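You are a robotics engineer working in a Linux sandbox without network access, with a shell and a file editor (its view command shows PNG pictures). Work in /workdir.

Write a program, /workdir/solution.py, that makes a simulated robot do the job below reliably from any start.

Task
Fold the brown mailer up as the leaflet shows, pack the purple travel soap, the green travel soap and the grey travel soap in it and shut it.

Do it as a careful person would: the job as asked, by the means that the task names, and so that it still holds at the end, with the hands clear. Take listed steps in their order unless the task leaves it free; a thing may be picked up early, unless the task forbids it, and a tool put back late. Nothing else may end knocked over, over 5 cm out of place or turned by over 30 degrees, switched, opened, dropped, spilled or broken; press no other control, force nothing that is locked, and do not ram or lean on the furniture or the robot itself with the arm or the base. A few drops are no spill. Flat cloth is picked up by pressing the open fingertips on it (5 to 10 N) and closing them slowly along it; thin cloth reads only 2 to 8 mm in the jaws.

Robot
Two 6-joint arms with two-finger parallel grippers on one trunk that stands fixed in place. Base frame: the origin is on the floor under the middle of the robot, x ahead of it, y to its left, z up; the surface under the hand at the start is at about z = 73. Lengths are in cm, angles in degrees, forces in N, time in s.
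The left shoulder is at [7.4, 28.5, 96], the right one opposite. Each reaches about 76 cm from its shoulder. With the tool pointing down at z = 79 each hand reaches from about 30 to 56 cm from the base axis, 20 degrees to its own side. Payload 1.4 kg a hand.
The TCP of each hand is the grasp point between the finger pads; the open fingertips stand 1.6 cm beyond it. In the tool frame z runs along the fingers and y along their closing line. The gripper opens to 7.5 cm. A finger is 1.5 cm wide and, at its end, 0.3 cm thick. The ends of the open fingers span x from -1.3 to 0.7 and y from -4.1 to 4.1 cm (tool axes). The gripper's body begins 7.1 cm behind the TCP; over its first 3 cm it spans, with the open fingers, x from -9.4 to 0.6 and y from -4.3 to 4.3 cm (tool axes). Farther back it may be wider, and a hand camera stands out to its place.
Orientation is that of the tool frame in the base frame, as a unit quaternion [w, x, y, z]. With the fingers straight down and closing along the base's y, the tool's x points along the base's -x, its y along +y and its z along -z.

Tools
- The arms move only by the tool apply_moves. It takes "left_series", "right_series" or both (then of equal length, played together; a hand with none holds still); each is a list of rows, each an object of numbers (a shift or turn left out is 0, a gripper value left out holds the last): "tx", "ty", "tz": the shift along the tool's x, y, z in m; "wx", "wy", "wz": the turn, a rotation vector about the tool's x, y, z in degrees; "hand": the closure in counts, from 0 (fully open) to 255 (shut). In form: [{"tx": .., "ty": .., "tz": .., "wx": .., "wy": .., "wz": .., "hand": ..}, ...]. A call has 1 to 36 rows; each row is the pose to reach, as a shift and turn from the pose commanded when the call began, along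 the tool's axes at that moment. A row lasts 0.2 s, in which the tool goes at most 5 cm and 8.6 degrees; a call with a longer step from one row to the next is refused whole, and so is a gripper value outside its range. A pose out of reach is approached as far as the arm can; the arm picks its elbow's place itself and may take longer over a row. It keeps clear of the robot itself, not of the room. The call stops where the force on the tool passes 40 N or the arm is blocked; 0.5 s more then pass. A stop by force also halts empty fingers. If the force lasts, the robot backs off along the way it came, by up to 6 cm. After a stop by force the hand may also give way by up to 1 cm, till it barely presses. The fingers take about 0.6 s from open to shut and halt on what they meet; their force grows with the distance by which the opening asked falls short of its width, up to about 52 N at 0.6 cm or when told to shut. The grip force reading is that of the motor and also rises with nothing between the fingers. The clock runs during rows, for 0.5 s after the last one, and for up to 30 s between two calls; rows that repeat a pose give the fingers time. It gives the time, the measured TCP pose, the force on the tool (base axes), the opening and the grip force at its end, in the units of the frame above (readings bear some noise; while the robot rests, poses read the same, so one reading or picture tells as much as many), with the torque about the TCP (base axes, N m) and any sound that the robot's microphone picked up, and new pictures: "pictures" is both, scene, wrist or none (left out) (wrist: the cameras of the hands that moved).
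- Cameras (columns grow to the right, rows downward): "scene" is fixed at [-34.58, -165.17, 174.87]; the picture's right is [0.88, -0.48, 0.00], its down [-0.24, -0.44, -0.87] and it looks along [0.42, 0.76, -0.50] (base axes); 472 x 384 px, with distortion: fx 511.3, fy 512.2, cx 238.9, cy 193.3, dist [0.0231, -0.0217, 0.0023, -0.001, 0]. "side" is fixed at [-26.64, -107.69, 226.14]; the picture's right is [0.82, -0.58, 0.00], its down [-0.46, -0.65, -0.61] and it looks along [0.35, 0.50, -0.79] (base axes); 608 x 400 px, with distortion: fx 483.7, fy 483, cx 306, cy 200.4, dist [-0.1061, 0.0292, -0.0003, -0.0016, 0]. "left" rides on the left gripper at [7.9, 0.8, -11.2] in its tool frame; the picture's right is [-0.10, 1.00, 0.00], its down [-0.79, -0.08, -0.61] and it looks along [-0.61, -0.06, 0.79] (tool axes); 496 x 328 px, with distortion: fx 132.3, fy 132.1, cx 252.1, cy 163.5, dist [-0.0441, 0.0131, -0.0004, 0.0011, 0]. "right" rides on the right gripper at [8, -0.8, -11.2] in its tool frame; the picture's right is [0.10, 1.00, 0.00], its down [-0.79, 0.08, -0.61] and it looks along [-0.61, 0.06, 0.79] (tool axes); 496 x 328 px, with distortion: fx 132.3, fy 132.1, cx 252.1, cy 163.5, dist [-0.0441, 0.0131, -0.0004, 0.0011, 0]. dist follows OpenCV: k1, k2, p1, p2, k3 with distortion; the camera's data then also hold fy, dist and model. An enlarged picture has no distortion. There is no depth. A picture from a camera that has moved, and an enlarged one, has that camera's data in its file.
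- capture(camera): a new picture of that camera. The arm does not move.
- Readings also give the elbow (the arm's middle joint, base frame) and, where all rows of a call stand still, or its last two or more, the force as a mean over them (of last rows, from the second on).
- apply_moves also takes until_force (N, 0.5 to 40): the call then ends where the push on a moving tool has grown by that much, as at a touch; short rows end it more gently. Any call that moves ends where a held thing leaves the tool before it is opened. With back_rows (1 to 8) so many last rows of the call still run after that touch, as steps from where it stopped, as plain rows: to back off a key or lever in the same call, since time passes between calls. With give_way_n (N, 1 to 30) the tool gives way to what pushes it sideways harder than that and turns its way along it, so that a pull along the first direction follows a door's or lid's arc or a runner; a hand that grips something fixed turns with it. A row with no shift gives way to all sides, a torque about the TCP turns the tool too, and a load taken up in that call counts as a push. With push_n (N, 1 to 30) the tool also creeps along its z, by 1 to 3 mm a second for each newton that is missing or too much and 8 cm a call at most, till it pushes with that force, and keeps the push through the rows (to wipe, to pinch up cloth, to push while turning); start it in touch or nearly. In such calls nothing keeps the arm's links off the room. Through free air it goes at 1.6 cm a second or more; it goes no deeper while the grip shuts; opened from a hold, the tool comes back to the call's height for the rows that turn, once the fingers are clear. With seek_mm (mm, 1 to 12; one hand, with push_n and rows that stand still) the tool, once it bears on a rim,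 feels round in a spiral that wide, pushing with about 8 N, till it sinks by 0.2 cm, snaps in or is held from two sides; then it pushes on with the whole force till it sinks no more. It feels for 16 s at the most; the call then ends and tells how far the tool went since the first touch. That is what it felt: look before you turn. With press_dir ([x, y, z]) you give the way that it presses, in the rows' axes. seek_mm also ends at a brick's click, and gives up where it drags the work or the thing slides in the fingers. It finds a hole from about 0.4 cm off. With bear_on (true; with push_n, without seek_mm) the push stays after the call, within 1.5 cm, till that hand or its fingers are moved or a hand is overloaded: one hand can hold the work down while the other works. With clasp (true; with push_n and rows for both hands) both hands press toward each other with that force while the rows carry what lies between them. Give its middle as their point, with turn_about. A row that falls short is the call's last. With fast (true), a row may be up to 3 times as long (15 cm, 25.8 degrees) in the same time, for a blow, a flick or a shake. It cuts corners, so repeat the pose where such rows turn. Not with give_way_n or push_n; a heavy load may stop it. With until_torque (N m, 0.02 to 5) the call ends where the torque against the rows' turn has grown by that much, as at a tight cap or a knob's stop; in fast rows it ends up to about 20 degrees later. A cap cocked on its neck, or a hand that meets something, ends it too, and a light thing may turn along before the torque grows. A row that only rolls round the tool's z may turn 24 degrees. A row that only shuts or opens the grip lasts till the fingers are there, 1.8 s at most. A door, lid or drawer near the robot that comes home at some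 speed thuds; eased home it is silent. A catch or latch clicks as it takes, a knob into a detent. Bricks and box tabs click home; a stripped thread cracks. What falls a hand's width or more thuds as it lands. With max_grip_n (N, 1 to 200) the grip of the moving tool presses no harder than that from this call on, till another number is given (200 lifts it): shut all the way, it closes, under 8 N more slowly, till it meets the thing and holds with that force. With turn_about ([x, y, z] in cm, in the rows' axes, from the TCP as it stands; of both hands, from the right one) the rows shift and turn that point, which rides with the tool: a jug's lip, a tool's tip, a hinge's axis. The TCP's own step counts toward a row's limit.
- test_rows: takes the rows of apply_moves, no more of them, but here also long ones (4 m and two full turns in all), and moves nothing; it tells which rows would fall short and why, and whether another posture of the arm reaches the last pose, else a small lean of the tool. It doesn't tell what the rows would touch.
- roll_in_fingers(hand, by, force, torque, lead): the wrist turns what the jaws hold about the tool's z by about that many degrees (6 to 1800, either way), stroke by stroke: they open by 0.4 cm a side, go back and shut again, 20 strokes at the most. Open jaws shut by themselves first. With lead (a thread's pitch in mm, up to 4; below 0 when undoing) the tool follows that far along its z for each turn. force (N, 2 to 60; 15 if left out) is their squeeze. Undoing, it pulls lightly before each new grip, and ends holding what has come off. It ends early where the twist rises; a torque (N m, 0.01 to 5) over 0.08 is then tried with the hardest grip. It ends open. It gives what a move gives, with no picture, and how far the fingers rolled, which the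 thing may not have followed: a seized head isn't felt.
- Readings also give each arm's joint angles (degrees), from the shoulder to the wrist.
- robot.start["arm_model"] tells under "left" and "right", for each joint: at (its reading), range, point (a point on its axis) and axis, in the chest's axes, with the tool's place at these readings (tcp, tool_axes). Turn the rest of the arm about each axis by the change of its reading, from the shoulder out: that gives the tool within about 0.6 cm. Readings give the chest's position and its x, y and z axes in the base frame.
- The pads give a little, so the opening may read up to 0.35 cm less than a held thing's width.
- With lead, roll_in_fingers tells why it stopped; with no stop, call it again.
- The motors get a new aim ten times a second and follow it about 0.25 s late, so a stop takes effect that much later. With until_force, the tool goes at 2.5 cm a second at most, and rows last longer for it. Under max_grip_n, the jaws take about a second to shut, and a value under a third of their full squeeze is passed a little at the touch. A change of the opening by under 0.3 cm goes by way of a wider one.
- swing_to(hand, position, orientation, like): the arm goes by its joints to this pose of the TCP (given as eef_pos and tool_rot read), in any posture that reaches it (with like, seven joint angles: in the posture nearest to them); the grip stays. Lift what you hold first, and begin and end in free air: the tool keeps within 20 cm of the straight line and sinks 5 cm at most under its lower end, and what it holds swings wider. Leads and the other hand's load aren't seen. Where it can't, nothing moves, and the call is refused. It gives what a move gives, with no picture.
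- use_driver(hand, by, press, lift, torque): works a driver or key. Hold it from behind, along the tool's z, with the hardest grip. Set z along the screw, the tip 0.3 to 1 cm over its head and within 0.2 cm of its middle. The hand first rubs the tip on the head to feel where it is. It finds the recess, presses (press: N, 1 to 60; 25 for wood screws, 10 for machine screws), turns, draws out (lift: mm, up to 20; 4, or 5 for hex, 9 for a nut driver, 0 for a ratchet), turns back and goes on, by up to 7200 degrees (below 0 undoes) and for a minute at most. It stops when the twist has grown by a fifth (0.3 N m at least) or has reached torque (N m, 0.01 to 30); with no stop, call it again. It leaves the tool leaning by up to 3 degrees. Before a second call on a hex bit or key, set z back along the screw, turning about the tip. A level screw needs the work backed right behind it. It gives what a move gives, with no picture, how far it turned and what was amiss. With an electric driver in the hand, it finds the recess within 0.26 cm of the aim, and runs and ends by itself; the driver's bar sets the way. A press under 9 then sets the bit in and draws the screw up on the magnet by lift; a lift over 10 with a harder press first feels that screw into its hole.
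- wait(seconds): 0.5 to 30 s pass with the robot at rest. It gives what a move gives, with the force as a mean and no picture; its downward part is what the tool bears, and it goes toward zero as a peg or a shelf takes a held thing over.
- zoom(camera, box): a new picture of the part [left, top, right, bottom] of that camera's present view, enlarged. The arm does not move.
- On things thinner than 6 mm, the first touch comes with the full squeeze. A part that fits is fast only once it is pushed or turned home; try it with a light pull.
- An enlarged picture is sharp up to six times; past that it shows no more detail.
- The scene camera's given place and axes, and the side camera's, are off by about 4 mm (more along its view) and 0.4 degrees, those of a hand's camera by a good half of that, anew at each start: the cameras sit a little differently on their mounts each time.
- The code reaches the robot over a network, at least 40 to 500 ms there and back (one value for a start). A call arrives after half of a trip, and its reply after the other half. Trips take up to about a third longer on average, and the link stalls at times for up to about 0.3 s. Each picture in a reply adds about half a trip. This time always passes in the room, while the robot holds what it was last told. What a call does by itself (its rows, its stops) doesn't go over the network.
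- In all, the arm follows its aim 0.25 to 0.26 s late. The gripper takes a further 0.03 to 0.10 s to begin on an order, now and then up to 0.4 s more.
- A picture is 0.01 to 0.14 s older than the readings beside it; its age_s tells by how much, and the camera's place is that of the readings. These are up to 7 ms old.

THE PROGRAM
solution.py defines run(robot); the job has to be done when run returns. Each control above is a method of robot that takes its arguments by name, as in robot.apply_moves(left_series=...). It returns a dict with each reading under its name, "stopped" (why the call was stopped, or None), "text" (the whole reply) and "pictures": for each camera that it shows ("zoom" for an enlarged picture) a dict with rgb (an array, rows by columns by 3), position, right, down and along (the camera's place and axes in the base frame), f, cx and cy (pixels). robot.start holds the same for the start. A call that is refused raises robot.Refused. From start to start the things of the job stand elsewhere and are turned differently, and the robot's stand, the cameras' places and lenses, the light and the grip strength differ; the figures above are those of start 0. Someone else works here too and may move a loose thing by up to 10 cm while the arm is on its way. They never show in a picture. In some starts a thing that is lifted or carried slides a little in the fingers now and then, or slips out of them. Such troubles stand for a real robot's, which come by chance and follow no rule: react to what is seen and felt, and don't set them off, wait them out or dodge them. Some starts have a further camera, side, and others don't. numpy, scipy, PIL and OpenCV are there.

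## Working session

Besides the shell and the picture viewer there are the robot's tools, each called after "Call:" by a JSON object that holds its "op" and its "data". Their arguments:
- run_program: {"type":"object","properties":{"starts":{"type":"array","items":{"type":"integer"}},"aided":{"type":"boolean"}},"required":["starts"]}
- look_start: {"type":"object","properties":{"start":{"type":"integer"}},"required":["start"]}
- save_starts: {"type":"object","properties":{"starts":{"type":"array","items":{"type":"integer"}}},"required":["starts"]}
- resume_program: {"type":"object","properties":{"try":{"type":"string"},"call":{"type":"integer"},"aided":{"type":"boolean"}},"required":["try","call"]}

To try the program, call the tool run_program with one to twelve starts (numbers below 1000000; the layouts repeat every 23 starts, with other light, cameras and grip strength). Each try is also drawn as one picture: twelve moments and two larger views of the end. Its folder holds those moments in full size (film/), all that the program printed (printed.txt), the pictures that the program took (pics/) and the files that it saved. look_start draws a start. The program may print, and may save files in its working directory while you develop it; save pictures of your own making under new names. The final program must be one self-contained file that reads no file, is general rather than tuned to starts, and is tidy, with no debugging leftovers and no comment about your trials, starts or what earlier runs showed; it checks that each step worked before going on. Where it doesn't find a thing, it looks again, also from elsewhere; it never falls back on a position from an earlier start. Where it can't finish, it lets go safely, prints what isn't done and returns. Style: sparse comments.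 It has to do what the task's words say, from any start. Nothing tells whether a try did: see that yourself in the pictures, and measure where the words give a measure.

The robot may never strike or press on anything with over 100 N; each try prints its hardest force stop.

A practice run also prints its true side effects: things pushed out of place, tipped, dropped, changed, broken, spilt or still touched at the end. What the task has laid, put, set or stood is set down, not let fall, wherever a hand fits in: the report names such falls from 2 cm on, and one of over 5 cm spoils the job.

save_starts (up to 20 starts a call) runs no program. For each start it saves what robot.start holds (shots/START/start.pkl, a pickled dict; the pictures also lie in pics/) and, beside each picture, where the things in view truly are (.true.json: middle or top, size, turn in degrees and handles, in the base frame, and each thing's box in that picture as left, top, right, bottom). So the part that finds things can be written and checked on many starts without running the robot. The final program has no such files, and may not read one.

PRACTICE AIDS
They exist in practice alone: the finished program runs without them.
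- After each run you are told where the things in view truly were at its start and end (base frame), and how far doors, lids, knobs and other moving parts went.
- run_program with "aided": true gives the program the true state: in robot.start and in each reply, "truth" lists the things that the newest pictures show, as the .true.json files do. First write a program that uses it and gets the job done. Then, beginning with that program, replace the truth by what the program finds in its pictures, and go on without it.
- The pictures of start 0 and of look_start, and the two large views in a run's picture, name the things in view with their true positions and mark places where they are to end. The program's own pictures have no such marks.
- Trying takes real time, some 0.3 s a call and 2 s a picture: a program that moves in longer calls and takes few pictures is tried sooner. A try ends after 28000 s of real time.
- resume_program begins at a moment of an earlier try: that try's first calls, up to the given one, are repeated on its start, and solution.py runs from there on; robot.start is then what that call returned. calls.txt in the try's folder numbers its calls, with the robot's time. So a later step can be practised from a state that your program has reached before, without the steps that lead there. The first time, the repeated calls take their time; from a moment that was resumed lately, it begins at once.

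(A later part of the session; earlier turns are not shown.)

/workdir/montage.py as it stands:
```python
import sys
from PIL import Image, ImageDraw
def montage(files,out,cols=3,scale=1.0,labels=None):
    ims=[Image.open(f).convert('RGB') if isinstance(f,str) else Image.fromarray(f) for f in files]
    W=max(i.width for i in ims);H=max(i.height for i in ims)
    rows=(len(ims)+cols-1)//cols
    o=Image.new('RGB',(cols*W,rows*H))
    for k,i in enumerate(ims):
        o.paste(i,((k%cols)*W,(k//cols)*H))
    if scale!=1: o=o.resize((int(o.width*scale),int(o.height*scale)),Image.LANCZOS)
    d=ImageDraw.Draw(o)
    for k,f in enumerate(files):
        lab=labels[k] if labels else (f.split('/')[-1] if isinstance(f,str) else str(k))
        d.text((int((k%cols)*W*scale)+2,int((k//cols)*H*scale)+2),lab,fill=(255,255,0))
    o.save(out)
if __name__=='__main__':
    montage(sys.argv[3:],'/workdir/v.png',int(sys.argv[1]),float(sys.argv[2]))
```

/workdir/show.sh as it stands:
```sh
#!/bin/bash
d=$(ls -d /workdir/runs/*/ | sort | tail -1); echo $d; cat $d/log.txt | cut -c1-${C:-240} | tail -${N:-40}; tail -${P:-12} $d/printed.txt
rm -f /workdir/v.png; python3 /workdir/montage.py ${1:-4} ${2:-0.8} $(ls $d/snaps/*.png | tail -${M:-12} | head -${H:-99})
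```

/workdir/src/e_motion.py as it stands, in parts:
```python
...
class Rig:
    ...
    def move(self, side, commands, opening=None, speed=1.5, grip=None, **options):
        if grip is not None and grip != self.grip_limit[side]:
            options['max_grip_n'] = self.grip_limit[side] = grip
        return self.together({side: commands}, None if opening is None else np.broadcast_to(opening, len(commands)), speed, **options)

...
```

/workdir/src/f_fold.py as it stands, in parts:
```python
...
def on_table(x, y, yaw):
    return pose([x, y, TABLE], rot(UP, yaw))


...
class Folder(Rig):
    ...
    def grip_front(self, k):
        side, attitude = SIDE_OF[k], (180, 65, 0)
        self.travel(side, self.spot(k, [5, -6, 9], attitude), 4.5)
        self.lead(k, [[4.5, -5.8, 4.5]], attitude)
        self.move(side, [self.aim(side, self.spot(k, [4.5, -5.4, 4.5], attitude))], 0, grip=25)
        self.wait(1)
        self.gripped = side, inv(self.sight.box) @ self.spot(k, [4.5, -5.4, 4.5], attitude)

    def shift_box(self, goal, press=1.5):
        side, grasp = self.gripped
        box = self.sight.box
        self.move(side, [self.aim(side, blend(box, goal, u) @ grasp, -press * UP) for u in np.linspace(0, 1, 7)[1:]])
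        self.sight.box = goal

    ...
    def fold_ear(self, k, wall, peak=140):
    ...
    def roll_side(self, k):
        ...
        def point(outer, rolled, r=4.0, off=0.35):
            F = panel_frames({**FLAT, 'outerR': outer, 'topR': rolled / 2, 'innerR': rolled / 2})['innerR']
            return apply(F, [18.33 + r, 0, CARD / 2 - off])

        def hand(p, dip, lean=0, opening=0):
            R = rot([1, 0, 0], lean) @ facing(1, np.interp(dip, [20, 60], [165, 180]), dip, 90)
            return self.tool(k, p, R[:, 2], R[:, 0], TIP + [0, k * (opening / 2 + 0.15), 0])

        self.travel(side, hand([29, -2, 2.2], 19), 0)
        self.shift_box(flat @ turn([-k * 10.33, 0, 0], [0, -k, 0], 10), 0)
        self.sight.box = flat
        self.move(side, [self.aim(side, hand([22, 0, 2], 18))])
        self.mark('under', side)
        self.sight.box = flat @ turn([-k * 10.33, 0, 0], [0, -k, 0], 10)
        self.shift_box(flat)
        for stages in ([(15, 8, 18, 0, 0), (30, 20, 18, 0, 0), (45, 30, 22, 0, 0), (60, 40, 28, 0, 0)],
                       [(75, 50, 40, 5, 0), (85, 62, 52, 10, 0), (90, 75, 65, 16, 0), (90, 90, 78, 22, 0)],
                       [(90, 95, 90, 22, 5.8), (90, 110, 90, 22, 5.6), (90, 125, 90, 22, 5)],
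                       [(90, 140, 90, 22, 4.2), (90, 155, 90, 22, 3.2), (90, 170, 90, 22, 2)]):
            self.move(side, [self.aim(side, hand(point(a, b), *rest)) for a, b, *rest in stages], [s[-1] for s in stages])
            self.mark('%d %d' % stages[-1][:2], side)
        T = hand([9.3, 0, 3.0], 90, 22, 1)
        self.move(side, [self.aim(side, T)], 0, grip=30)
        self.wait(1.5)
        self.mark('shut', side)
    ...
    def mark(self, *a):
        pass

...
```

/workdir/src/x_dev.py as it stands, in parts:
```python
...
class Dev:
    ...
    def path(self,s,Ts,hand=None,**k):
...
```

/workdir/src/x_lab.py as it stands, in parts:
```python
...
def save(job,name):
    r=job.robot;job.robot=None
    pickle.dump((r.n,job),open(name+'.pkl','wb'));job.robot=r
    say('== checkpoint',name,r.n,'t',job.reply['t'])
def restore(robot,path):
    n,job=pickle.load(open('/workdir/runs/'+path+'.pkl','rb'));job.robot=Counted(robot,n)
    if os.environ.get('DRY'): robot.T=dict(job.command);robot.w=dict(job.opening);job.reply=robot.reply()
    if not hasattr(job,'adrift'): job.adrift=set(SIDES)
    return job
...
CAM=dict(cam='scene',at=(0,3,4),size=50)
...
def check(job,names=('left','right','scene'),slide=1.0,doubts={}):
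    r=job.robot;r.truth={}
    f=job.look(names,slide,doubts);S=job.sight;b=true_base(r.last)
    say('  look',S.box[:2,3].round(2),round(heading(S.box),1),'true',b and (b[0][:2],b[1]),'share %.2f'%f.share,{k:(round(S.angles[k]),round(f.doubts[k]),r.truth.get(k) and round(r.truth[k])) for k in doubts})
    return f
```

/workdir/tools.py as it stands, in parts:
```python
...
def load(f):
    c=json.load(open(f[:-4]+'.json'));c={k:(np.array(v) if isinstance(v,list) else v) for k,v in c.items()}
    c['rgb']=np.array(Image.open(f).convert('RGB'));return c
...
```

```bash
cd /workdir; N=52 M=10 C=180 ./show.sh 5 0.65
```

```text
/workdir/runs/058_start14/
  look [41.77  7.63] -163.0 true ([41.6, 7.7], -163.0) share 0.91 {'back': (80, 1, 79), 'lid': (-13, 2, -12), 'front': (27, 1, 28)}
      21 [  2.4 -10.9   2.9] -0.97 2.8 [5.7 3.5 0.3]
      34 [  2.5 -10.5   3.6] -0.36 1.9 [5.7 3.5 0.3]
      47 [ 2.5 -9.8  4.4] 0.03 1.8 [5.7 3.5 0.3]
# 215 47 ([41.6, 7.7], 73.2, -163.0, 0) {'front': 47, 'back': 79, 'ear_bR': -1, 'lid': -12, 'ear_bL': -1}
      60 [ 2.5 -8.9  5.3] 0.16 2.4 [5.7 3.5 0.4]
      73 [ 2.6 -7.5  5.9] 0.02 3.3 [5.7 3.4 0.6]
      87 [ 2.5 -6.3  6.3] 0.13 3.9 [5.7 3.5 0.6]
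# 219 86 ([41.7, 7.5], 74.0, -163.0, 9) {'front': 71, 'back': 76, 'ear_bR': -1, 'outerR': 2, 'lid': -12, 'ear_bL': -1}
      100 [ 2.5 -4.9  6. ] 0.13 5.1 [5.7 3.4 0.6]
      113 [ 2.5 -3.6  5.3] 0.02 6.5 [5.7 3.3 0.5]
      126 [ 2.1 -2.6  4.1] -0.32 7.1 [5.7 3.4 0.4]
# 223 125 ([42.2, 7.1], 73.2, -167.0, 0) {'front': 121, 'back': 76, 'ear_bR': -1, 'lid': -12}
      139 [ 2.2 -1.7  3.4] -0.29 5.9 [5.6 3.5 0.4]
      152 [ 2.  -1.   3.2] 0.3 5.3 [5.7 3.7 0.4]
      152 [ 2.  -0.9  3.2] 0.23 6.1 [5.7 3.8 0.4]
# 227 152 ([42.4, 6.5], 73.1, -170.0, 0) {'front': 139, 'back': 75, 'ear_bR': -1, 'ear_fR': -7, 'lid': -12, 'ear_fL': -7}
      152 [ 2.  -0.8  3.1] 0.11 6.8 [5.7 3.7 0.3]
# 230 peak ([42.5, 6.4], 73.1, -170.0, 0) {'front': 140, 'back': 75, 'ear_bR': -1, 'ear_fR': -10, 'lid': -12, 'ear_fL': -10}
# 233 front ([42.5, 6.4], 73.1, -170.0, 0) {'back': 75, 'ear_bR': -1, 'front': 83, 'ear_fR': -1, 'lid': -12, 'ear_bL': -1}
  look [42.61  6.4 ] -170.2 true ([42.5, 6.4], -170.0) share 0.93 {'back': (75, 1, 75), 'lid': (-13, 1, -12), 'front': (83, 0, 83)}
== checkpoint walls 238 t 408.9
# 245 turned ([42.0, -3.7], 73.2, -90.0, 0) {'front': 89, 'ear_fR': -1, 'back': 72, 'ear_bR': -1, 'lid': -12, 'ear_fL': -1}
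  look [42.   -3.72] -89.7 true ([42.0, -3.7], -90.0) share 0.89 {'back': (73, 1, 72), 'lid': (-12, 1, -12), 'front': (89, 1, 89)}
== checkpoint turned 248 t 420.9
# 251 ear ([42.3, -4.1], 73.2, -91.0, 0) {'ear_fL': 47, 'front': 88, 'ear_fR': -1, 'ear_bL': -1, 'back': 72, 'ear_bR': -1}
# 254 ear peak ([42.3, -4.1], 73.2, -90.0, 1) {'ear_fL': 121, 'front': 89, 'ear_fR': -1, 'ear_bL': -1, 'back': 72, 'ear_bR': -1}
      tip [-7.84 -1.96  1.72] F [ 2.7 -0.  -0.8] w 0.0
# 258 ear ([41.8, -4.1], 73.2, -90.0, 0) {'ear_bL': 41, 'front': 90, 'ear_fR': -1, 'ear_fL': 69, 'back': 72, 'ear_bR': -1}
# 261 ear peak ([42.0, -4.4], 73.2, -91.0, 0) {'ear_bL': 116, 'front': 90, 'ear_fL': 69, 'ear_fR': -1, 'back': 70, 'ear_bR': -1}
      tip [-8.    2.79  2.3 ] F [ 2.4  0.5 -0.6] w 0.0
# 263 ears ([42.0, -4.3], 73.2, -91.0, 0) {'front': 90, 'ear_fR': -1, 'ear_bL': 66, 'ear_fL': 69, 'back': 70, 'wingL': 1, 'ear_bR': -1}
== checkpoint earsL 263 t 453.8
# 264 flat ([42.0, -4.3], 73.2, -91.0, 0) {'front': 90, 'ear_fR': -1, 'ear_bL': 66, 'ear_fL': 69, 'back': 70, 'wingL': 1, 'ear_bR': -1}
      [ 0.3 -0.1 -0.2] [-0.2 -0.3 -0.2] 0.24 23.6
# 266 tilt ([41.8, -4.8], 74.8, -90.0, 6) {'front': 90, 'outerL': -9, 'ear_fR': -1, 'ear_bL': 66, 'ear_fL': 69, 'outerR': 2, 'back': 70, 'ear_bR': -1, 'topR': 3}
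      [ 0.7 -0.1  1.7] [ 0.  10.2 -0.1] 0.24 24.0
# 268 hard ([41.8, -4.8], 74.8, -90.0, 6) {'front': 90, 'outerL': -9, 'ear_fR': -1, 'ear_bL': 66, 'ear_fL': 69, 'outerR': 2, 'back': 70, 'ear_bR': -1, 'topR': 3}
      [ 0.7 -0.1  1.7] [-0.  10.2 -0.2] 0.24 23.6
# 270 tilt ([41.7, -5.8], 75.7, -90.0, 11) {'topL': -2, 'front': 81, 'ear_fR': -1, 'outerL': -13, 'ear_bL': 66, 'outerR': 2, 'ear_fL': 69, 'back': 70, 'ear_bR': -1, 'topR': 2}
      [ 1.2 -0.1  4.2] [ 0.1 17.6 -0.3] 0.24 23.4
# 272 lift ([41.7, -4.8], 76.6, -89.0, 18) {'topL': 1, 'front': 75, 'outerL': 8, 'ear_fR': -1, 'ear_bL': 66, 'ear_fL': 69, 'wingL': 1, 'back': 69, 'topR': 1}
      [-0.4 -0.   5.3] [0.1 1.  0.5] 0.24 24.2
# 274 flat ([42.4, -3.7], 73.9, -90.0, 4) {'topL': 1, 'front': 89, 'outerL': 4, 'ear_fR': -1, 'ear_bL': 66, 'ear_fL': 69, 'wingL': 1, 'back': 70, 'ear_bR': -1}
      [-0.6  0.5  0.9] [0.7 1.5 0.2] 0.26 23.5
```

View /workdir/v.png

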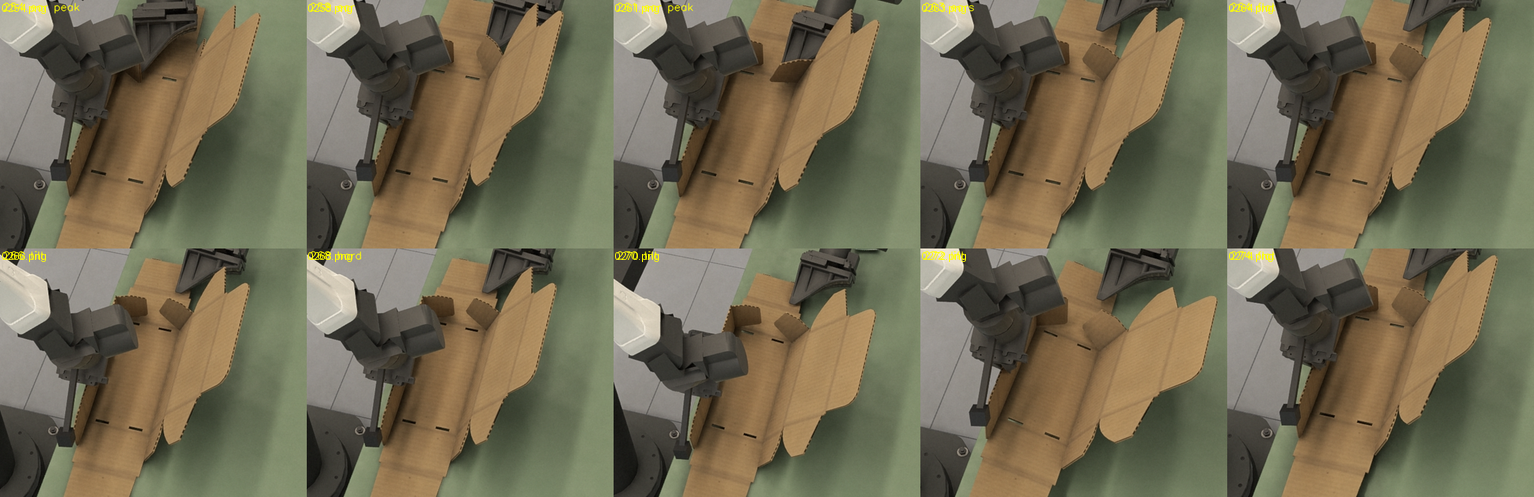

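```bash
cd /workdir; python3 - <<'E'
s=open('/workdir/src/f_fold.py').read()
s=s.replace("attitude))], 0, grip=25)","attitude))], 0, grip=200)")
s=s.replace("[0, -k, 0], 10)","[0, -k, 0], 16)").replace("hand([29, -2, 2.2], 19)","hand([29, -2, 2.0], 22)").replace("hand([22, 0, 2], 18)","hand([22, 0, 1.8], 21)")
s=s.replace("        self.sight.box = flat\n        self.move(side","        self.sight.box = flat\n        self.mark('tilt')\n        self.move(side")
s=s.replace("        self.shift_box(flat)\n","        self.shift_box(flat)\n        self.mark('lowered', side)\n")
s=s.replace("[(15, 8, 18, 0, 0), (30, 20, 18, 0, 0)","[(15, 8, 20, 0, 0), (30, 20, 20, 0, 0)")
open('/workdir/src/f_fold.py','w').write(s)
E
cat > solution.py <<'E'
import sys
sys.path.insert(0,'/workdir/src')
from x_lab import *
DRY=os.environ.get('DRY')
CAM.update(cam='side',at=(-8,0,4),size=36)
def run(robot):
    j=restore(robot,'058_start14/walls');S=j.sight
    j.grip_front(1);j.shift_box(on_table(41,-1,-90));check(j,doubts={'back':5,'lid':5,'front':8})
    save(j,'turned')
    j.fold_ear(-1,-1);S.angles['ear_fL']=70
    j.fold_ear(-1,1);S.angles['ear_bL']=70;j.mark('ears')
    save(j,'earsL')
    j.roll_side(-1)
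    save(j,'sideL')
E
python3 dry.py 14; python3 -c "
import pickle;print(pickle.load(open('/workdir/shots/14/start.pkl','rb'))['pictures'].keys())"
```

```text
== checkpoint turned 247 t 7.7
   ! 255 apply_moves None ['MARGIN left 1.9 [  2.  86.  36.  75. 152.  20.]']
== checkpoint earsL 262 t 35.5
== checkpoint sideL 283 t 54.9
robot time 55 cpu 1
dict_keys(['scene', 'right', 'left', 'side'])
```

Call:
{"op": "resume_program", "data": {"try": "058_start14", "call": 238, "aided": true}}

```text
start 14: the program ran to its end; ended at 475 s after 45 calls; force stops 0; side effects: parcel front is still touched; picture: runs/059_start14/film.png
truly, at the start (base frame, cm): brown mailer middle [46.9, -2.9, 73.1], turned -85.0 degrees; travel soap middle [42.4, 25.9, 73.9], turned 11.0 degrees; brown mailer inside top [47.3, -2.8, 73.3], turned -85.0 degrees; travel soap middle [54.5, 37.3, 73.9], turned 102.0 degrees; travel soap middle [49.8, -45.8, 73.9], turned -98.0 degrees; brown mailer left front ear middle [36.9, 8.7, 73.1], turned to -0.0 degrees (shut 90.0, open 0.0); brown mailer left wall top middle [45.2, 15.0, 73.1], turned to 0.0 degrees (shut 90.0, open 0.0); brown mailer left inner wall middle [44.9, 19.0, 73.1], turned to 0.0 degrees (shut 90.0, open 0.0); brown mailer left outer wall middle [45.6, 11.1, 73.1], turned to -0.0 degrees (shut 90.0, open 0.0); brown mailer front wall middle [37.9, -3.7, 73.1], turned to -0.0 degrees (shut 90.0, open 0.0); brown mailer right front ear middle [39.1, -16.0, 73.1], turned to -0.0 degrees (shut 90.0, open 0.0); brown mailer left back ear middle [54.6, 10.3, 73.1], turned to 0.0 degrees (shut 90.0, open 0.0); brown mailer right outer wall middle [48.1, -16.8, 73.1], turned to -0.0 degrees (shut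 90.0, open 0.0); brown mailer right wall top middle [48.5, -20.8, 73.1], turned to 0.0 degrees (shut 90.0, open 0.0); brown mailer right inner wall middle [48.8, -24.7, 73.1], turned to 0.0 degrees (shut 90.0, open 0.0); brown mailer back wall middle [55.9, -2.0, 73.1], turned to -0.0 degrees (shut 90.0, open 0.0)
truly, at the end (base frame, cm): brown mailer middle [41.3, -0.2, 73.2], turned -90.0 degrees; travel soap middle [42.0, 46.9, 73.9], turned 11.0 degrees; brown mailer inside top [41.7, -0.2, 73.4], turned -90.0 degrees; travel soap middle [54.5, 37.3, 73.9], turned 102.0 degrees; travel soap middle [49.8, -45.8, 73.9], turned -98.0 degrees; brown mailer front wall middle [35.8, -0.2, 76.8], turned to 89.1 degrees (shut 90.0, open 0.0); brown mailer left front ear middle [38.1, 10.7, 76.7], turned to 69.8 degrees (shut 90.0, open 0.0); brown mailer right front ear middle [35.8, -12.5, 76.8], turned to -1.0 degrees (shut 90.0, open 0.0); brown mailer left back ear middle [45.8, 10.9, 77.2], turned to 64.1 degrees (shut 90.0, open 0.0); brown mailer left outer wall middle [41.3, 13.8, 73.5], turned to 6.5 degrees (shut 90.0, open 0.0); brown mailer left lid wing middle [51.6, 11.8, 84.5], turned to 1.4 degrees (shut 90.0, open 0.0); brown mailer right outer wall middle [41.2, -14.2, 73.3], turned to 0.4 degrees (shut 90.0, open 0.0); brown mailer left wall top middle [41.3, 17.7, 74.2], turned to 38.1 degrees (shut 90.0, open 0.0); brown mailer left inner wall middle [41.3, 20.5, 76.9], turned to -0.5 degrees (shut 90.0, open 0.0); brown mailer back wall middle [47.9, -0.2, 76.7], turned to 71.0 degrees (shut 90.0, open 0.0); brown mailer right back ear middle [47.8, -12.6, 76.6], turned to -1.1 degrees (shut 90.0, open 0.0)
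truly, parts that move: brown mailer left front ear turns from 90 (shut) to 0 (open) degrees: -0 at the start, -10 to 123.2 on the way, 69.8 at the end; brown mailer left wall top turns from 90 (shut) to 0 (open) degrees: 0 at the start, 0 to 73.5 on the way, 38.1 at the end; brown mailer left inner wall turns from 90 (shut) to 0 (open) degrees: 0 at the start, -0.5 to 10.5 on the way, -0.5 at the end; brown mailer left outer wall turns from 90 (shut) to 0 (open) degrees: -0 at the start, -0 to 26.6 on the way, 6.5 at the end; brown mailer front wall turns from 90 (shut) to 0 (open) degrees: -0 at the start, -0 to 140 on the way, 89.1 at the end; brown mailer right front ear turns from 90 (shut) to 0 (open) degrees: -0 at the start, -10 to -0 on the way, -1 at the end; brown mailer left back ear turns from 90 (shut) to 0 (open) degrees: 0 at the start, -1.2 to 113.8 on the way, 64.1 at the end; brown mailer right outer wall turns from 90 (shut) to 0 (open) degrees: -0 at the start, -0.2 to 2.5 on the way, 0.4 at the end
```

```bash
cd /workdir; N=24 M=10 C=200 ./show.sh 5 0.55
```

```text
/workdir/runs/059_start14/
      tip [-7.85 -1.93  1.65] F [ 2.8  0.  -0.7] w 0.0
# 257 ear ([41.3, -0.4], 73.1, -90.0, 0) {'ear_bL': 47, 'front': 89, 'ear_fL': 70, 'ear_fR': -1, 'back': 73, 'ear_bR': -1}
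# 260 ear peak ([41.4, -0.6], 73.1, -91.0, 0) {'ear_bL': 114, 'front': 88, 'ear_fL': 70, 'ear_fR': -1, 'back': 70, 'wingL': 2, 'ear_bR': -1}
      tip [-7.98  2.56  2.09] F [ 1.9  0.3 -0.2] w 0.0
# 262 ears ([41.4, -0.6], 73.1, -90.0, 0) {'front': 88, 'ear_fR': -1, 'ear_bL': 64, 'ear_fL': 70, 'back': 71, 'wingL': 1, 'ear_bR': -1}
== checkpoint earsL 262 t 451.0
# 265 tilt ([41.3, -0.7], 75.7, -90.0, 9) {'front': 89, 'ear_fR': -1, 'outerR': 2, 'back': 71, 'ear_bR': -1, 'topR': 6, 'ear_fL': 70, 'lid': -12}
# 267 under ([41.3, -0.7], 75.7, -90.0, 9) {'front': 89, 'ear_fR': -1, 'outerR': 2, 'back': 71, 'ear_bR': -1, 'topR': 6, 'ear_fL': 70, 'ear_bL': 64}
      tip [-22.2   -0.16   1.21] F [1.  0.9 0.1] w 0.0
# 269 lowered ([41.1, -0.7], 73.6, -90.0, 3) {'innerL': 6, 'front': 90, 'topL': 6, 'ear_fR': -1, 'outerL': 8, 'back': 71, 'ear_fL': 70, 'ear_bR': -1, 'ear_bL': 64, 'topR': 1}
      tip [-22.22  -0.12   1.2 ] F [1.  0.7 0.1] w 0.0
# 271 60 40 ([41.4, -0.2], 73.5, -90.0, 3) {'innerL': 10, 'front': 85, 'topL': 74, 'ear_fR': -1, 'ear_fL': 73, 'outerL': 27, 'ear_bL': 64, 'wingL': 1, 'back': 71, 'ear_bR': -1}
      tip [-14.31   0.1   10.41] F [ 1.7 -0.6  0.1] w 0.0
# 273 90 90 ([41.4, -0.2], 73.4, -90.0, 2) {'front': 86, 'ear_fL': 70, 'ear_fR': -1, 'ear_bL': 64, 'outerL': 6, 'back': 71, 'wingL': 1, 'topL': 38, 'lid': -12, 'ear_bR': -1}
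      tip [-6.07  0.04  8.22] F [-0.1 -0.2  0.3] w 0.0
# 275 90 125 ([41.4, -0.2], 73.4, -90.0, 2) {'ear_fL': 70, 'front': 87, 'ear_bL': 64, 'ear_fR': -1, 'outerL': 6, 'topL': 38, 'wingL': 1, 'back': 71, 'ear_bR': -1}
      tip [-8.88  0.01  6.02] F [ 0.1  0.4 -1.3] w 5.04
# 277 90 170 ([41.3, -0.2], 73.2, -90.0, 0) {'ear_fL': 79, 'front': 89, 'ear_bL': 64, 'outerL': 6, 'ear_fR': -1, 'topL': 38, 'back': 71, 'wingL': 1, 'ear_bR': -1}
      tip [-9.72 -0.02  3.95] F [ 0.2  0.6 -1.9] w 1.97
# 280 shut ([41.3, -0.2], 73.2, -90.0, 0) {'ear_fL': 88, 'ear_bL': 64, 'front': 89, 'outerL': 6, 'ear_fR': -1, 'topL': 38, 'back': 71, 'wingL': 1, 'ear_bR': -1}
      tip [-9.76 -0.1   3.26] F [-0.2  0.4 -1.3] w 0.22
# 283 open ([41.3, -0.2], 73.2, -90.0, 0) {'front': 89, 'ear_fL': 70, 'ear_fR': -1, 'ear_bL': 64, 'outerL': 6, 'wingL': 1, 'topL': 38, 'back': 71, 'ear_bR': -1}
      tip [-9.98 -0.23  9.52] F [-0.5 -0.7  2.5] w 3.0
== checkpoint sideL 283 t 474.9
```

View /workdir/v.png

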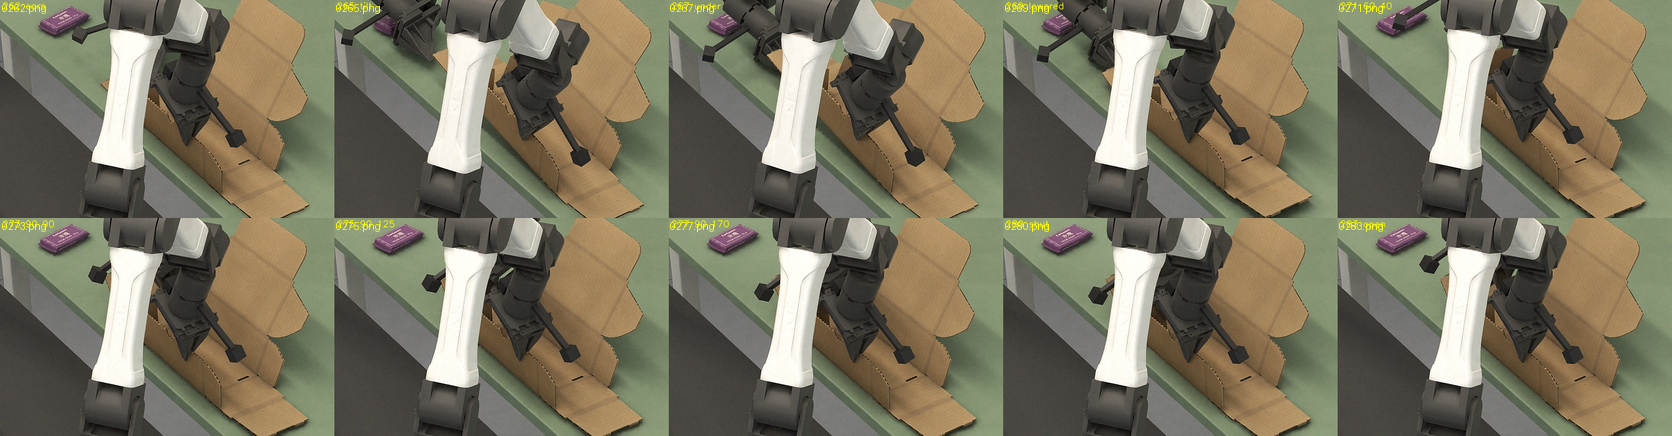

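```bash
cd /workdir; ls; cat src/a_core.py src/b_model.py src/c_shape.py
```

```text
006_start11.cal
006_start9.cal
b.txt
cal.py
cal2.py
cal3.py
design.py
dry.py
fitk.py
g1.py
g2.py
g3.py
g4.py
g5.py
g6.py
g7.py
g8.py
lay.py
montage.py
opt.py
pics
runs
shots
show.sh
solution.py
src
start0
t_ik.py
t_sight.py
tab.py
tab2.py
tools.py
v.png
v2.png
v3.png
from functools import lru_cache
from types import SimpleNamespace
import numpy as np
import cv2
from scipy.spatial.transform import Rotation as Rot
from scipy.ndimage import gaussian_filter, map_coordinates
from scipy.optimize import least_squares
from scipy.spatial.distance import cdist

SIDES = ('left', 'right')
UP = np.array([0.0, 0.0, 1.0])
TABLE = 73.0
JOINT_STIFFNESS = np.array([80.0, 80, 80, 10, 10, 10])
MOST_GIVE = 10.5, 18.0
JOINT_FRICTION = np.array([0.3, 0.55, 0.5, 0.06, 0.06, 0.06])


def unit(v):
    v = np.asarray(v, float)
    return v / np.linalg.norm(v)


def cross(a, b):
    return np.array([a[1] * b[2] - a[2] * b[1], a[2] * b[0] - a[0] * b[2], a[0] * b[1] - a[1] * b[0]], float)


def rot(axis, deg):
    return cv2.Rodrigues(unit(axis) * np.radians(deg))[0]


def pose(p=(0, 0, 0), R=np.eye(3)):
    T = np.eye(4)
    T[:3, :3] = R
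    T[:3, 3] = p
    return T


def inv(T):
    return pose(-T[:3, :3].T @ T[:3, 3], T[:3, :3].T)


def apply(T, pts):
    return np.asarray(pts, float) @ T[:3, :3].T + T[:3, 3]


def rotvec(R):
    return Rot.from_matrix(R).as_rotvec(degrees=True)


def turn(point, axis, deg):
    R = rot(axis, deg)
    return pose(np.asarray(point, float) - R @ np.asarray(point, float), R)


def blend(A, B, s):
    R = A[:3, :3] @ Rot.from_rotvec(s * rotvec(A[:3, :3].T @ B[:3, :3]), degrees=True).as_matrix()
    return pose(A[:3, 3] + s * (B[:3, 3] - A[:3, 3]), R)


def gap(A, B):
    return np.linalg.norm(A[:3, 3] - B[:3, 3]), np.linalg.norm(rotvec(A[:3, :3].T @ B[:3, :3]))


def axes(z, x):
    z = unit(z)
    x = unit(np.asarray(x, float) - z * np.dot(x, z))
    return np.column_stack([x, cross(z, x), z])


def read_pose(reply, side):
    w, x, y, z = reply[side + '_tool_rot']
    return pose(reply[side + '_eef_pos'], Rot.from_quat([x, y, z, w]).as_matrix())


class Arm:
    """Closed-form kinematics of one arm, from the model that the robot reports."""

    def __init__(self, start, side):
        m = start['arm_model'][side]
        chest = pose(start['chest position'], np.array(start['chest axes']).T)
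        pts = apply(chest, m['point'])
        ax = np.array(m['axis']) @ chest[:3, :3].T
        tool = chest @ pose(m['tcp'], np.array(m['tool_axes']).T)
        q = m['at']
        self.base = np.array([pts[0][0], pts[0][1], pts[1][2]])
        self.offset = np.linalg.norm((pts[1] - pts[0])[:2])
        self.upper = np.linalg.norm(pts[3] - pts[1])
        self.fore = np.linalg.norm(pts[4] - pts[3])
        wrist = pts[5] + unit(ax[5]) * np.dot(pts[6] - pts[5], unit(ax[5]))
        self.link = np.linalg.norm(wrist - pts[4])
        self.wrist = apply(inv(tool), wrist)
        f = pts[4] - pts[3]
        self.crank = q[1] + q[3] - np.degrees(np.arctan2(np.linalg.norm(f[:2]), f[2]))
        self.range = np.array([m['range'][i] for i in (0, 1, 3, 4, 5, 6)])
        self.usual = np.array([-30 * np.sign(self.base[1]), 35, 90, 35, 90, 0])

    def solve(self, T):
        """Joint angles, the margin to the nearest limit (degrees), and the joints' places."""
        w = apply(T, self.wrist)
        d = w - self.base
        yaw = np.arctan2(d[1], d[0])
        out = np.array([np.cos(yaw), np.sin(yaw), 0.0])
        lat = np.array([-out[1], out[0], 0.0])
        z = T[:3, 2]
        side = np.degrees(np.arcsin(np.clip(z @ lat, -1, 1)))
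        pitch = np.arctan2(z @ out, z[2]) % (2 * np.pi)
        along = out * np.sin(pitch) + UP * np.cos(pitch)
        k = cross(lat, along)
        roll = np.degrees(np.arctan2(-T[:3, 1] @ k, T[:3, 0] @ k))
        p4 = w - self.link * along
        shoulder = self.base + self.offset * out
        r, h = (p4 - shoulder) @ out, (p4 - shoulder)[2]
        span = np.hypot(r, h)
        c = (span ** 2 - self.upper ** 2 - self.fore ** 2) / (2 * self.upper * self.fore)
        bend = np.arccos(np.clip(c, -1, 1))
        a = np.arctan2(r, h) - np.arctan2(self.fore * np.sin(bend), self.upper + self.fore * np.cos(bend))
        q2, q3 = np.degrees(a), np.degrees(bend) + self.crank
        q = np.array([np.degrees(yaw), q2, q3, np.degrees(pitch) - q2 - q3, 90 - side, roll])
        margin = min(np.min(q - self.range[:, 0]), np.min(self.range[:, 1] - q),
                     (self.upper + self.fore - 0.5 - span) * 4)
        elbow = shoulder + self.upper * (out * np.sin(a) + UP * np.cos(a))
        return q, margin, np.array([shoulder, elbow, p4, w])

    def within(self, T):
        """T, or a pose near it that keeps off the joints' limits and the arm's full stretch."""
        q, margin, _ = self.solve(T)
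        if margin > 1:
            return T
        low = self.range[:, 0] + 1
        low[2] = self.crank + 12
        return self.bent(T, np.clip(q, low, self.range[:, 1] - 1) - q)

    def screws(self, T):
        """A point on each joint's axis, and that axis, with the tool at T."""
        q, _, (shoulder, elbow, p4, w) = self.solve(T)
        a = np.radians(q[0])
        lat = np.array([-np.sin(a), np.cos(a), 0.0])
        return [(self.base, UP), (shoulder, lat), (elbow, lat), (p4, lat),
                (w, cross(lat, unit(w - p4))), (w, T[:3, 2])]

    def bent(self, T, degrees):
        """The tool's pose after the joints have turned on from T by these angles."""
        for (p, a), d in list(zip(self.screws(T), degrees))[::-1]:
            T = turn(p, a, d) @ T
        return T

    def levers(self, T, point):
        return np.array([cross(a, apply(T, point) - p) / 100 for p, a in self.screws(T)])

    def pressing(self, T, point, force):
        """The command under which the soft joints rest at T while that tool point exerts the force."""
        give = np.degrees(self.levers(T, point) @ force / JOINT_STIFFNESS)
        return self.bent(T, give / max(1, *np.divide(gap(T, self.bent(T, give)), MOST_GIVE)))

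    def stiffness(self, T, point):
        """Newtons per centimetre by which that tool point is pushed aside."""
        levers = self.levers(T, point)
        return np.linalg.inv(100 * levers.T / JOINT_STIFFNESS @ levers)

    def exerted(self, command, T, point):
        """The force that the tool point exerts, from how far the joints stand off their command."""
        torque = np.radians(self.solve(command)[0] - self.solve(T)[0]) * JOINT_STIFFNESS
        return np.linalg.lstsq(self.levers(T, point) / JOINT_FRICTION[:, None], torque / JOINT_FRICTION, rcond=None)[0]

    def error_terms(self, T):
        """How offset, sag and gear error of each joint enter its true angle."""
        q, _, (shoulder, elbow, p4, w) = self.solve(T)
        masses = [(1.2, (shoulder + elbow) / 2), (1.0, (elbow + p4) / 2), (0.45, (p4 + w) / 2), (0.4, w),
                  (0.75, apply(T, [-4, 0, -9.5]))]
        load = [sum(m * 0.098 * cross(UP, c - p) @ a for m, c in masses[max(i - 1, 0):])
                for i, (p, a) in enumerate(self.screws(T))]
        return np.hstack([np.eye(6), np.diag(load / np.array([1, 5, 5, 1, 1, 1])), np.diag(np.radians(q - self.usual))])
from a_core import *

# The blank in its own frame: x to the right, y towards the lid, z up from the table.
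CARD = 0.3
HALF_OUTLINES = {
    'base': (None, None, [(10.33, -5.4), (10.33, 5.4)]),
    'front': ('base', (0, -5.4), [(10.0, -12.68), (10.0, -5.4)]),
    'back': ('base', (0, 5.4), [(10.0, 5.4), (10.0, 12.68)]),
    'lid': ('back', (0, 12.68), [(9.22, 12.68), (9.22, 23.18)]),
    'tuck': ('lid', (0, 23.18), [(8.72, 23.18), (8.72, 27.7), (8.55, 28.55), (8.05, 29.3), (7.3, 29.8), (6.4, 29.98)]),
}
SIDE_OUTLINES = {
    'outer': ('base', 10.33, [(10.33, -5.55), (17.63, -5.55), (17.63, 5.55), (10.33, 5.55)]),
    'top': ('outer', 17.63, [(17.63, -5.2), (18.33, -5.2), (18.33, 5.2), (17.63, 5.2)]),
    'inner': ('top', 18.33, [(18.33, -5.18), (25.45, -4.9), (25.45, 4.9), (18.33, 5.18)]),
    'ear_f': ('front', 10.0, [(10.0, -12.52), (12.5, -12.35), (14.95, -10.95), (14.95, -6.1), (14.55, -5.72), (10.0, -5.72)]),
    'ear_b': ('back', 10.0, [(10.0, 5.72), (14.55, 5.72), (14.95, 6.1), (14.95, 10.95), (12.5, 12.35), (10.0, 12.52)]),
    'wing': ('lid', 9.22, [(9.22, 13.0), (10.3, 13.2), (11.4, 13.7), (12.8, 14.7), (14.2, 16.0), (15.55, 17.5),
                           (15.55, 20.35), (9.22, 22.6)]),
}
SIGN = {'R': 1, 'L': -1}


def build_panels():
    panels = {}
    for name, (parent, pivot, half) in HALF_OUTLINES.items():
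        outline = half + [(-x, y) for x, y in half[::-1]]
        panels[name] = (parent, pivot and np.array([*pivot, CARD / 2]), pivot and unit([0, pivot[1], 0]), np.array(outline))
    for s, k in SIGN.items():
        for name, (parent, x, outline) in SIDE_OUTLINES.items():
            parent = parent + s if parent in SIDE_OUTLINES else parent
            outline = np.array(outline)[::k] * [k, 1]
            panels[name + s] = (parent, np.array([k * x, 0, CARD / 2]), np.array([k, 0.0, 0]), outline)
    return panels


PANELS = build_panels()
HINGES = [n for n in PANELS if n != 'base']
FLAT = {n: 0.0 for n in HINGES}


def panel_frames(angles):
    """For each panel, the transform from its place in the flat blank to its place when folded."""
    frames = {'base': np.eye(4)}
    for name in HINGES:
        parent, pivot, out, _ = PANELS[name]
        frames[name] = frames[parent] @ turn(pivot, np.cross(out, UP), angles[name])
    return frames


def inside(poly, xy, margin=0.0):
    e = np.roll(poly, -1, 0) - poly
    n = np.column_stack([e[:, 1], -e[:, 0]]) / np.linalg.norm(e, axis=1)[:, None]
    return np.max(xy @ n.T - np.sum(poly * n, 1), axis=-1) < margin
from b_model import *


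@lru_cache(maxsize=None)
def hand_spheres(width):
    """Spheres (x, y, z, radius) that fill the gripper, in the tool frame."""
    out = []
    for z in (1.4, 0.8, 0.1, -0.7, -1.6, -2.6, -3.8, -5.2, -6.6):
        r = np.interp(-z, [-1.6, 1.3, 5.3], [0.16, 0.38, 1.15])
        heel = np.interp(-z, [-1.6, 2.7, 4.2], [-0.45, -4.6, -9.2])
        for x in np.linspace(0.75 - r, heel + r, 2 + int((0.7 - heel - 2 * r) / (0.4 + r))):
            out += [(x, k * (width / 2 + r), z, r) for k in (1, -1)]
    out += [(x, y, -8.6, 1.4) for x in np.linspace(-8, -0.5, 5) for y in np.linspace(-2.9, 2.9, 4)]
    out += [(-4.4, 0, z, 3.0) for z in (-11, -13.5, -16, -18.5)] + [(-8, 0, -11.5, 1.6)]
    out += [(x, 0, -12, 0.9) for x in (-0.5, 1.2, 2.9, 4.6, 6.2)] + [(8.3, 0, -11.7, 2.2)]
    return np.array(out)


def arm_spheres(arm, T, width):
    """Spheres that fill the hand and its arm, in the base frame, and the margin to the joint limits."""
    _, margin, (shoulder, elbow, p4, w) = arm.solve(T)
    hand = hand_spheres(round(float(width), 1))
    lat = np.cross(UP, unit((w - arm.base) * [1, 1, 0]))
    motor = np.cross(lat, unit(w - p4))
    links = [(*(w - d * motor), 3.2) for d in (4, 7)] + [(*p4, 3.8), (*(p4 + w) / 2, 3.5)]
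    links += [(*(p4 + s * (elbow - p4)), 3.6) for s in np.linspace(0.15, 1, 6)]
    links += [(*(elbow + s * (shoulder - elbow)), 4.0) for s in (0.2, 0.4, 0.6)]
    return np.vstack([np.column_stack([apply(T, hand[:, :3]), hand[:, 3]]), links]), margin


def block_distance(spheres, low, high):
    d = np.maximum(low - spheres[:, :3], spheres[:, :3] - high)
    return np.linalg.norm(np.maximum(d, 0), axis=1) + np.minimum(d.max(1), 0) - spheres[:, 3]


def mutual_distance(a, b):
    return np.min(cdist(a[:, :3], b[:, :3]) - a[:, 3:] - b[:, 3])


def panel_distance(spheres, frame, outline):
    p = apply(inv(frame), spheres[:, :3])
    e = np.roll(outline, -1, 0) - outline
    d = p[:, None, :2] - outline
    t = np.clip(np.sum(d * e, 2) / np.sum(e * e, 1), 0, 1)
    side = np.linalg.norm(d - t[..., None] * e, axis=2).min(1) * ~inside(outline, p[:, :2])
    return np.hypot(side, p[:, 2] - CARD / 2) - CARD / 2 - spheres[:, 3]
```

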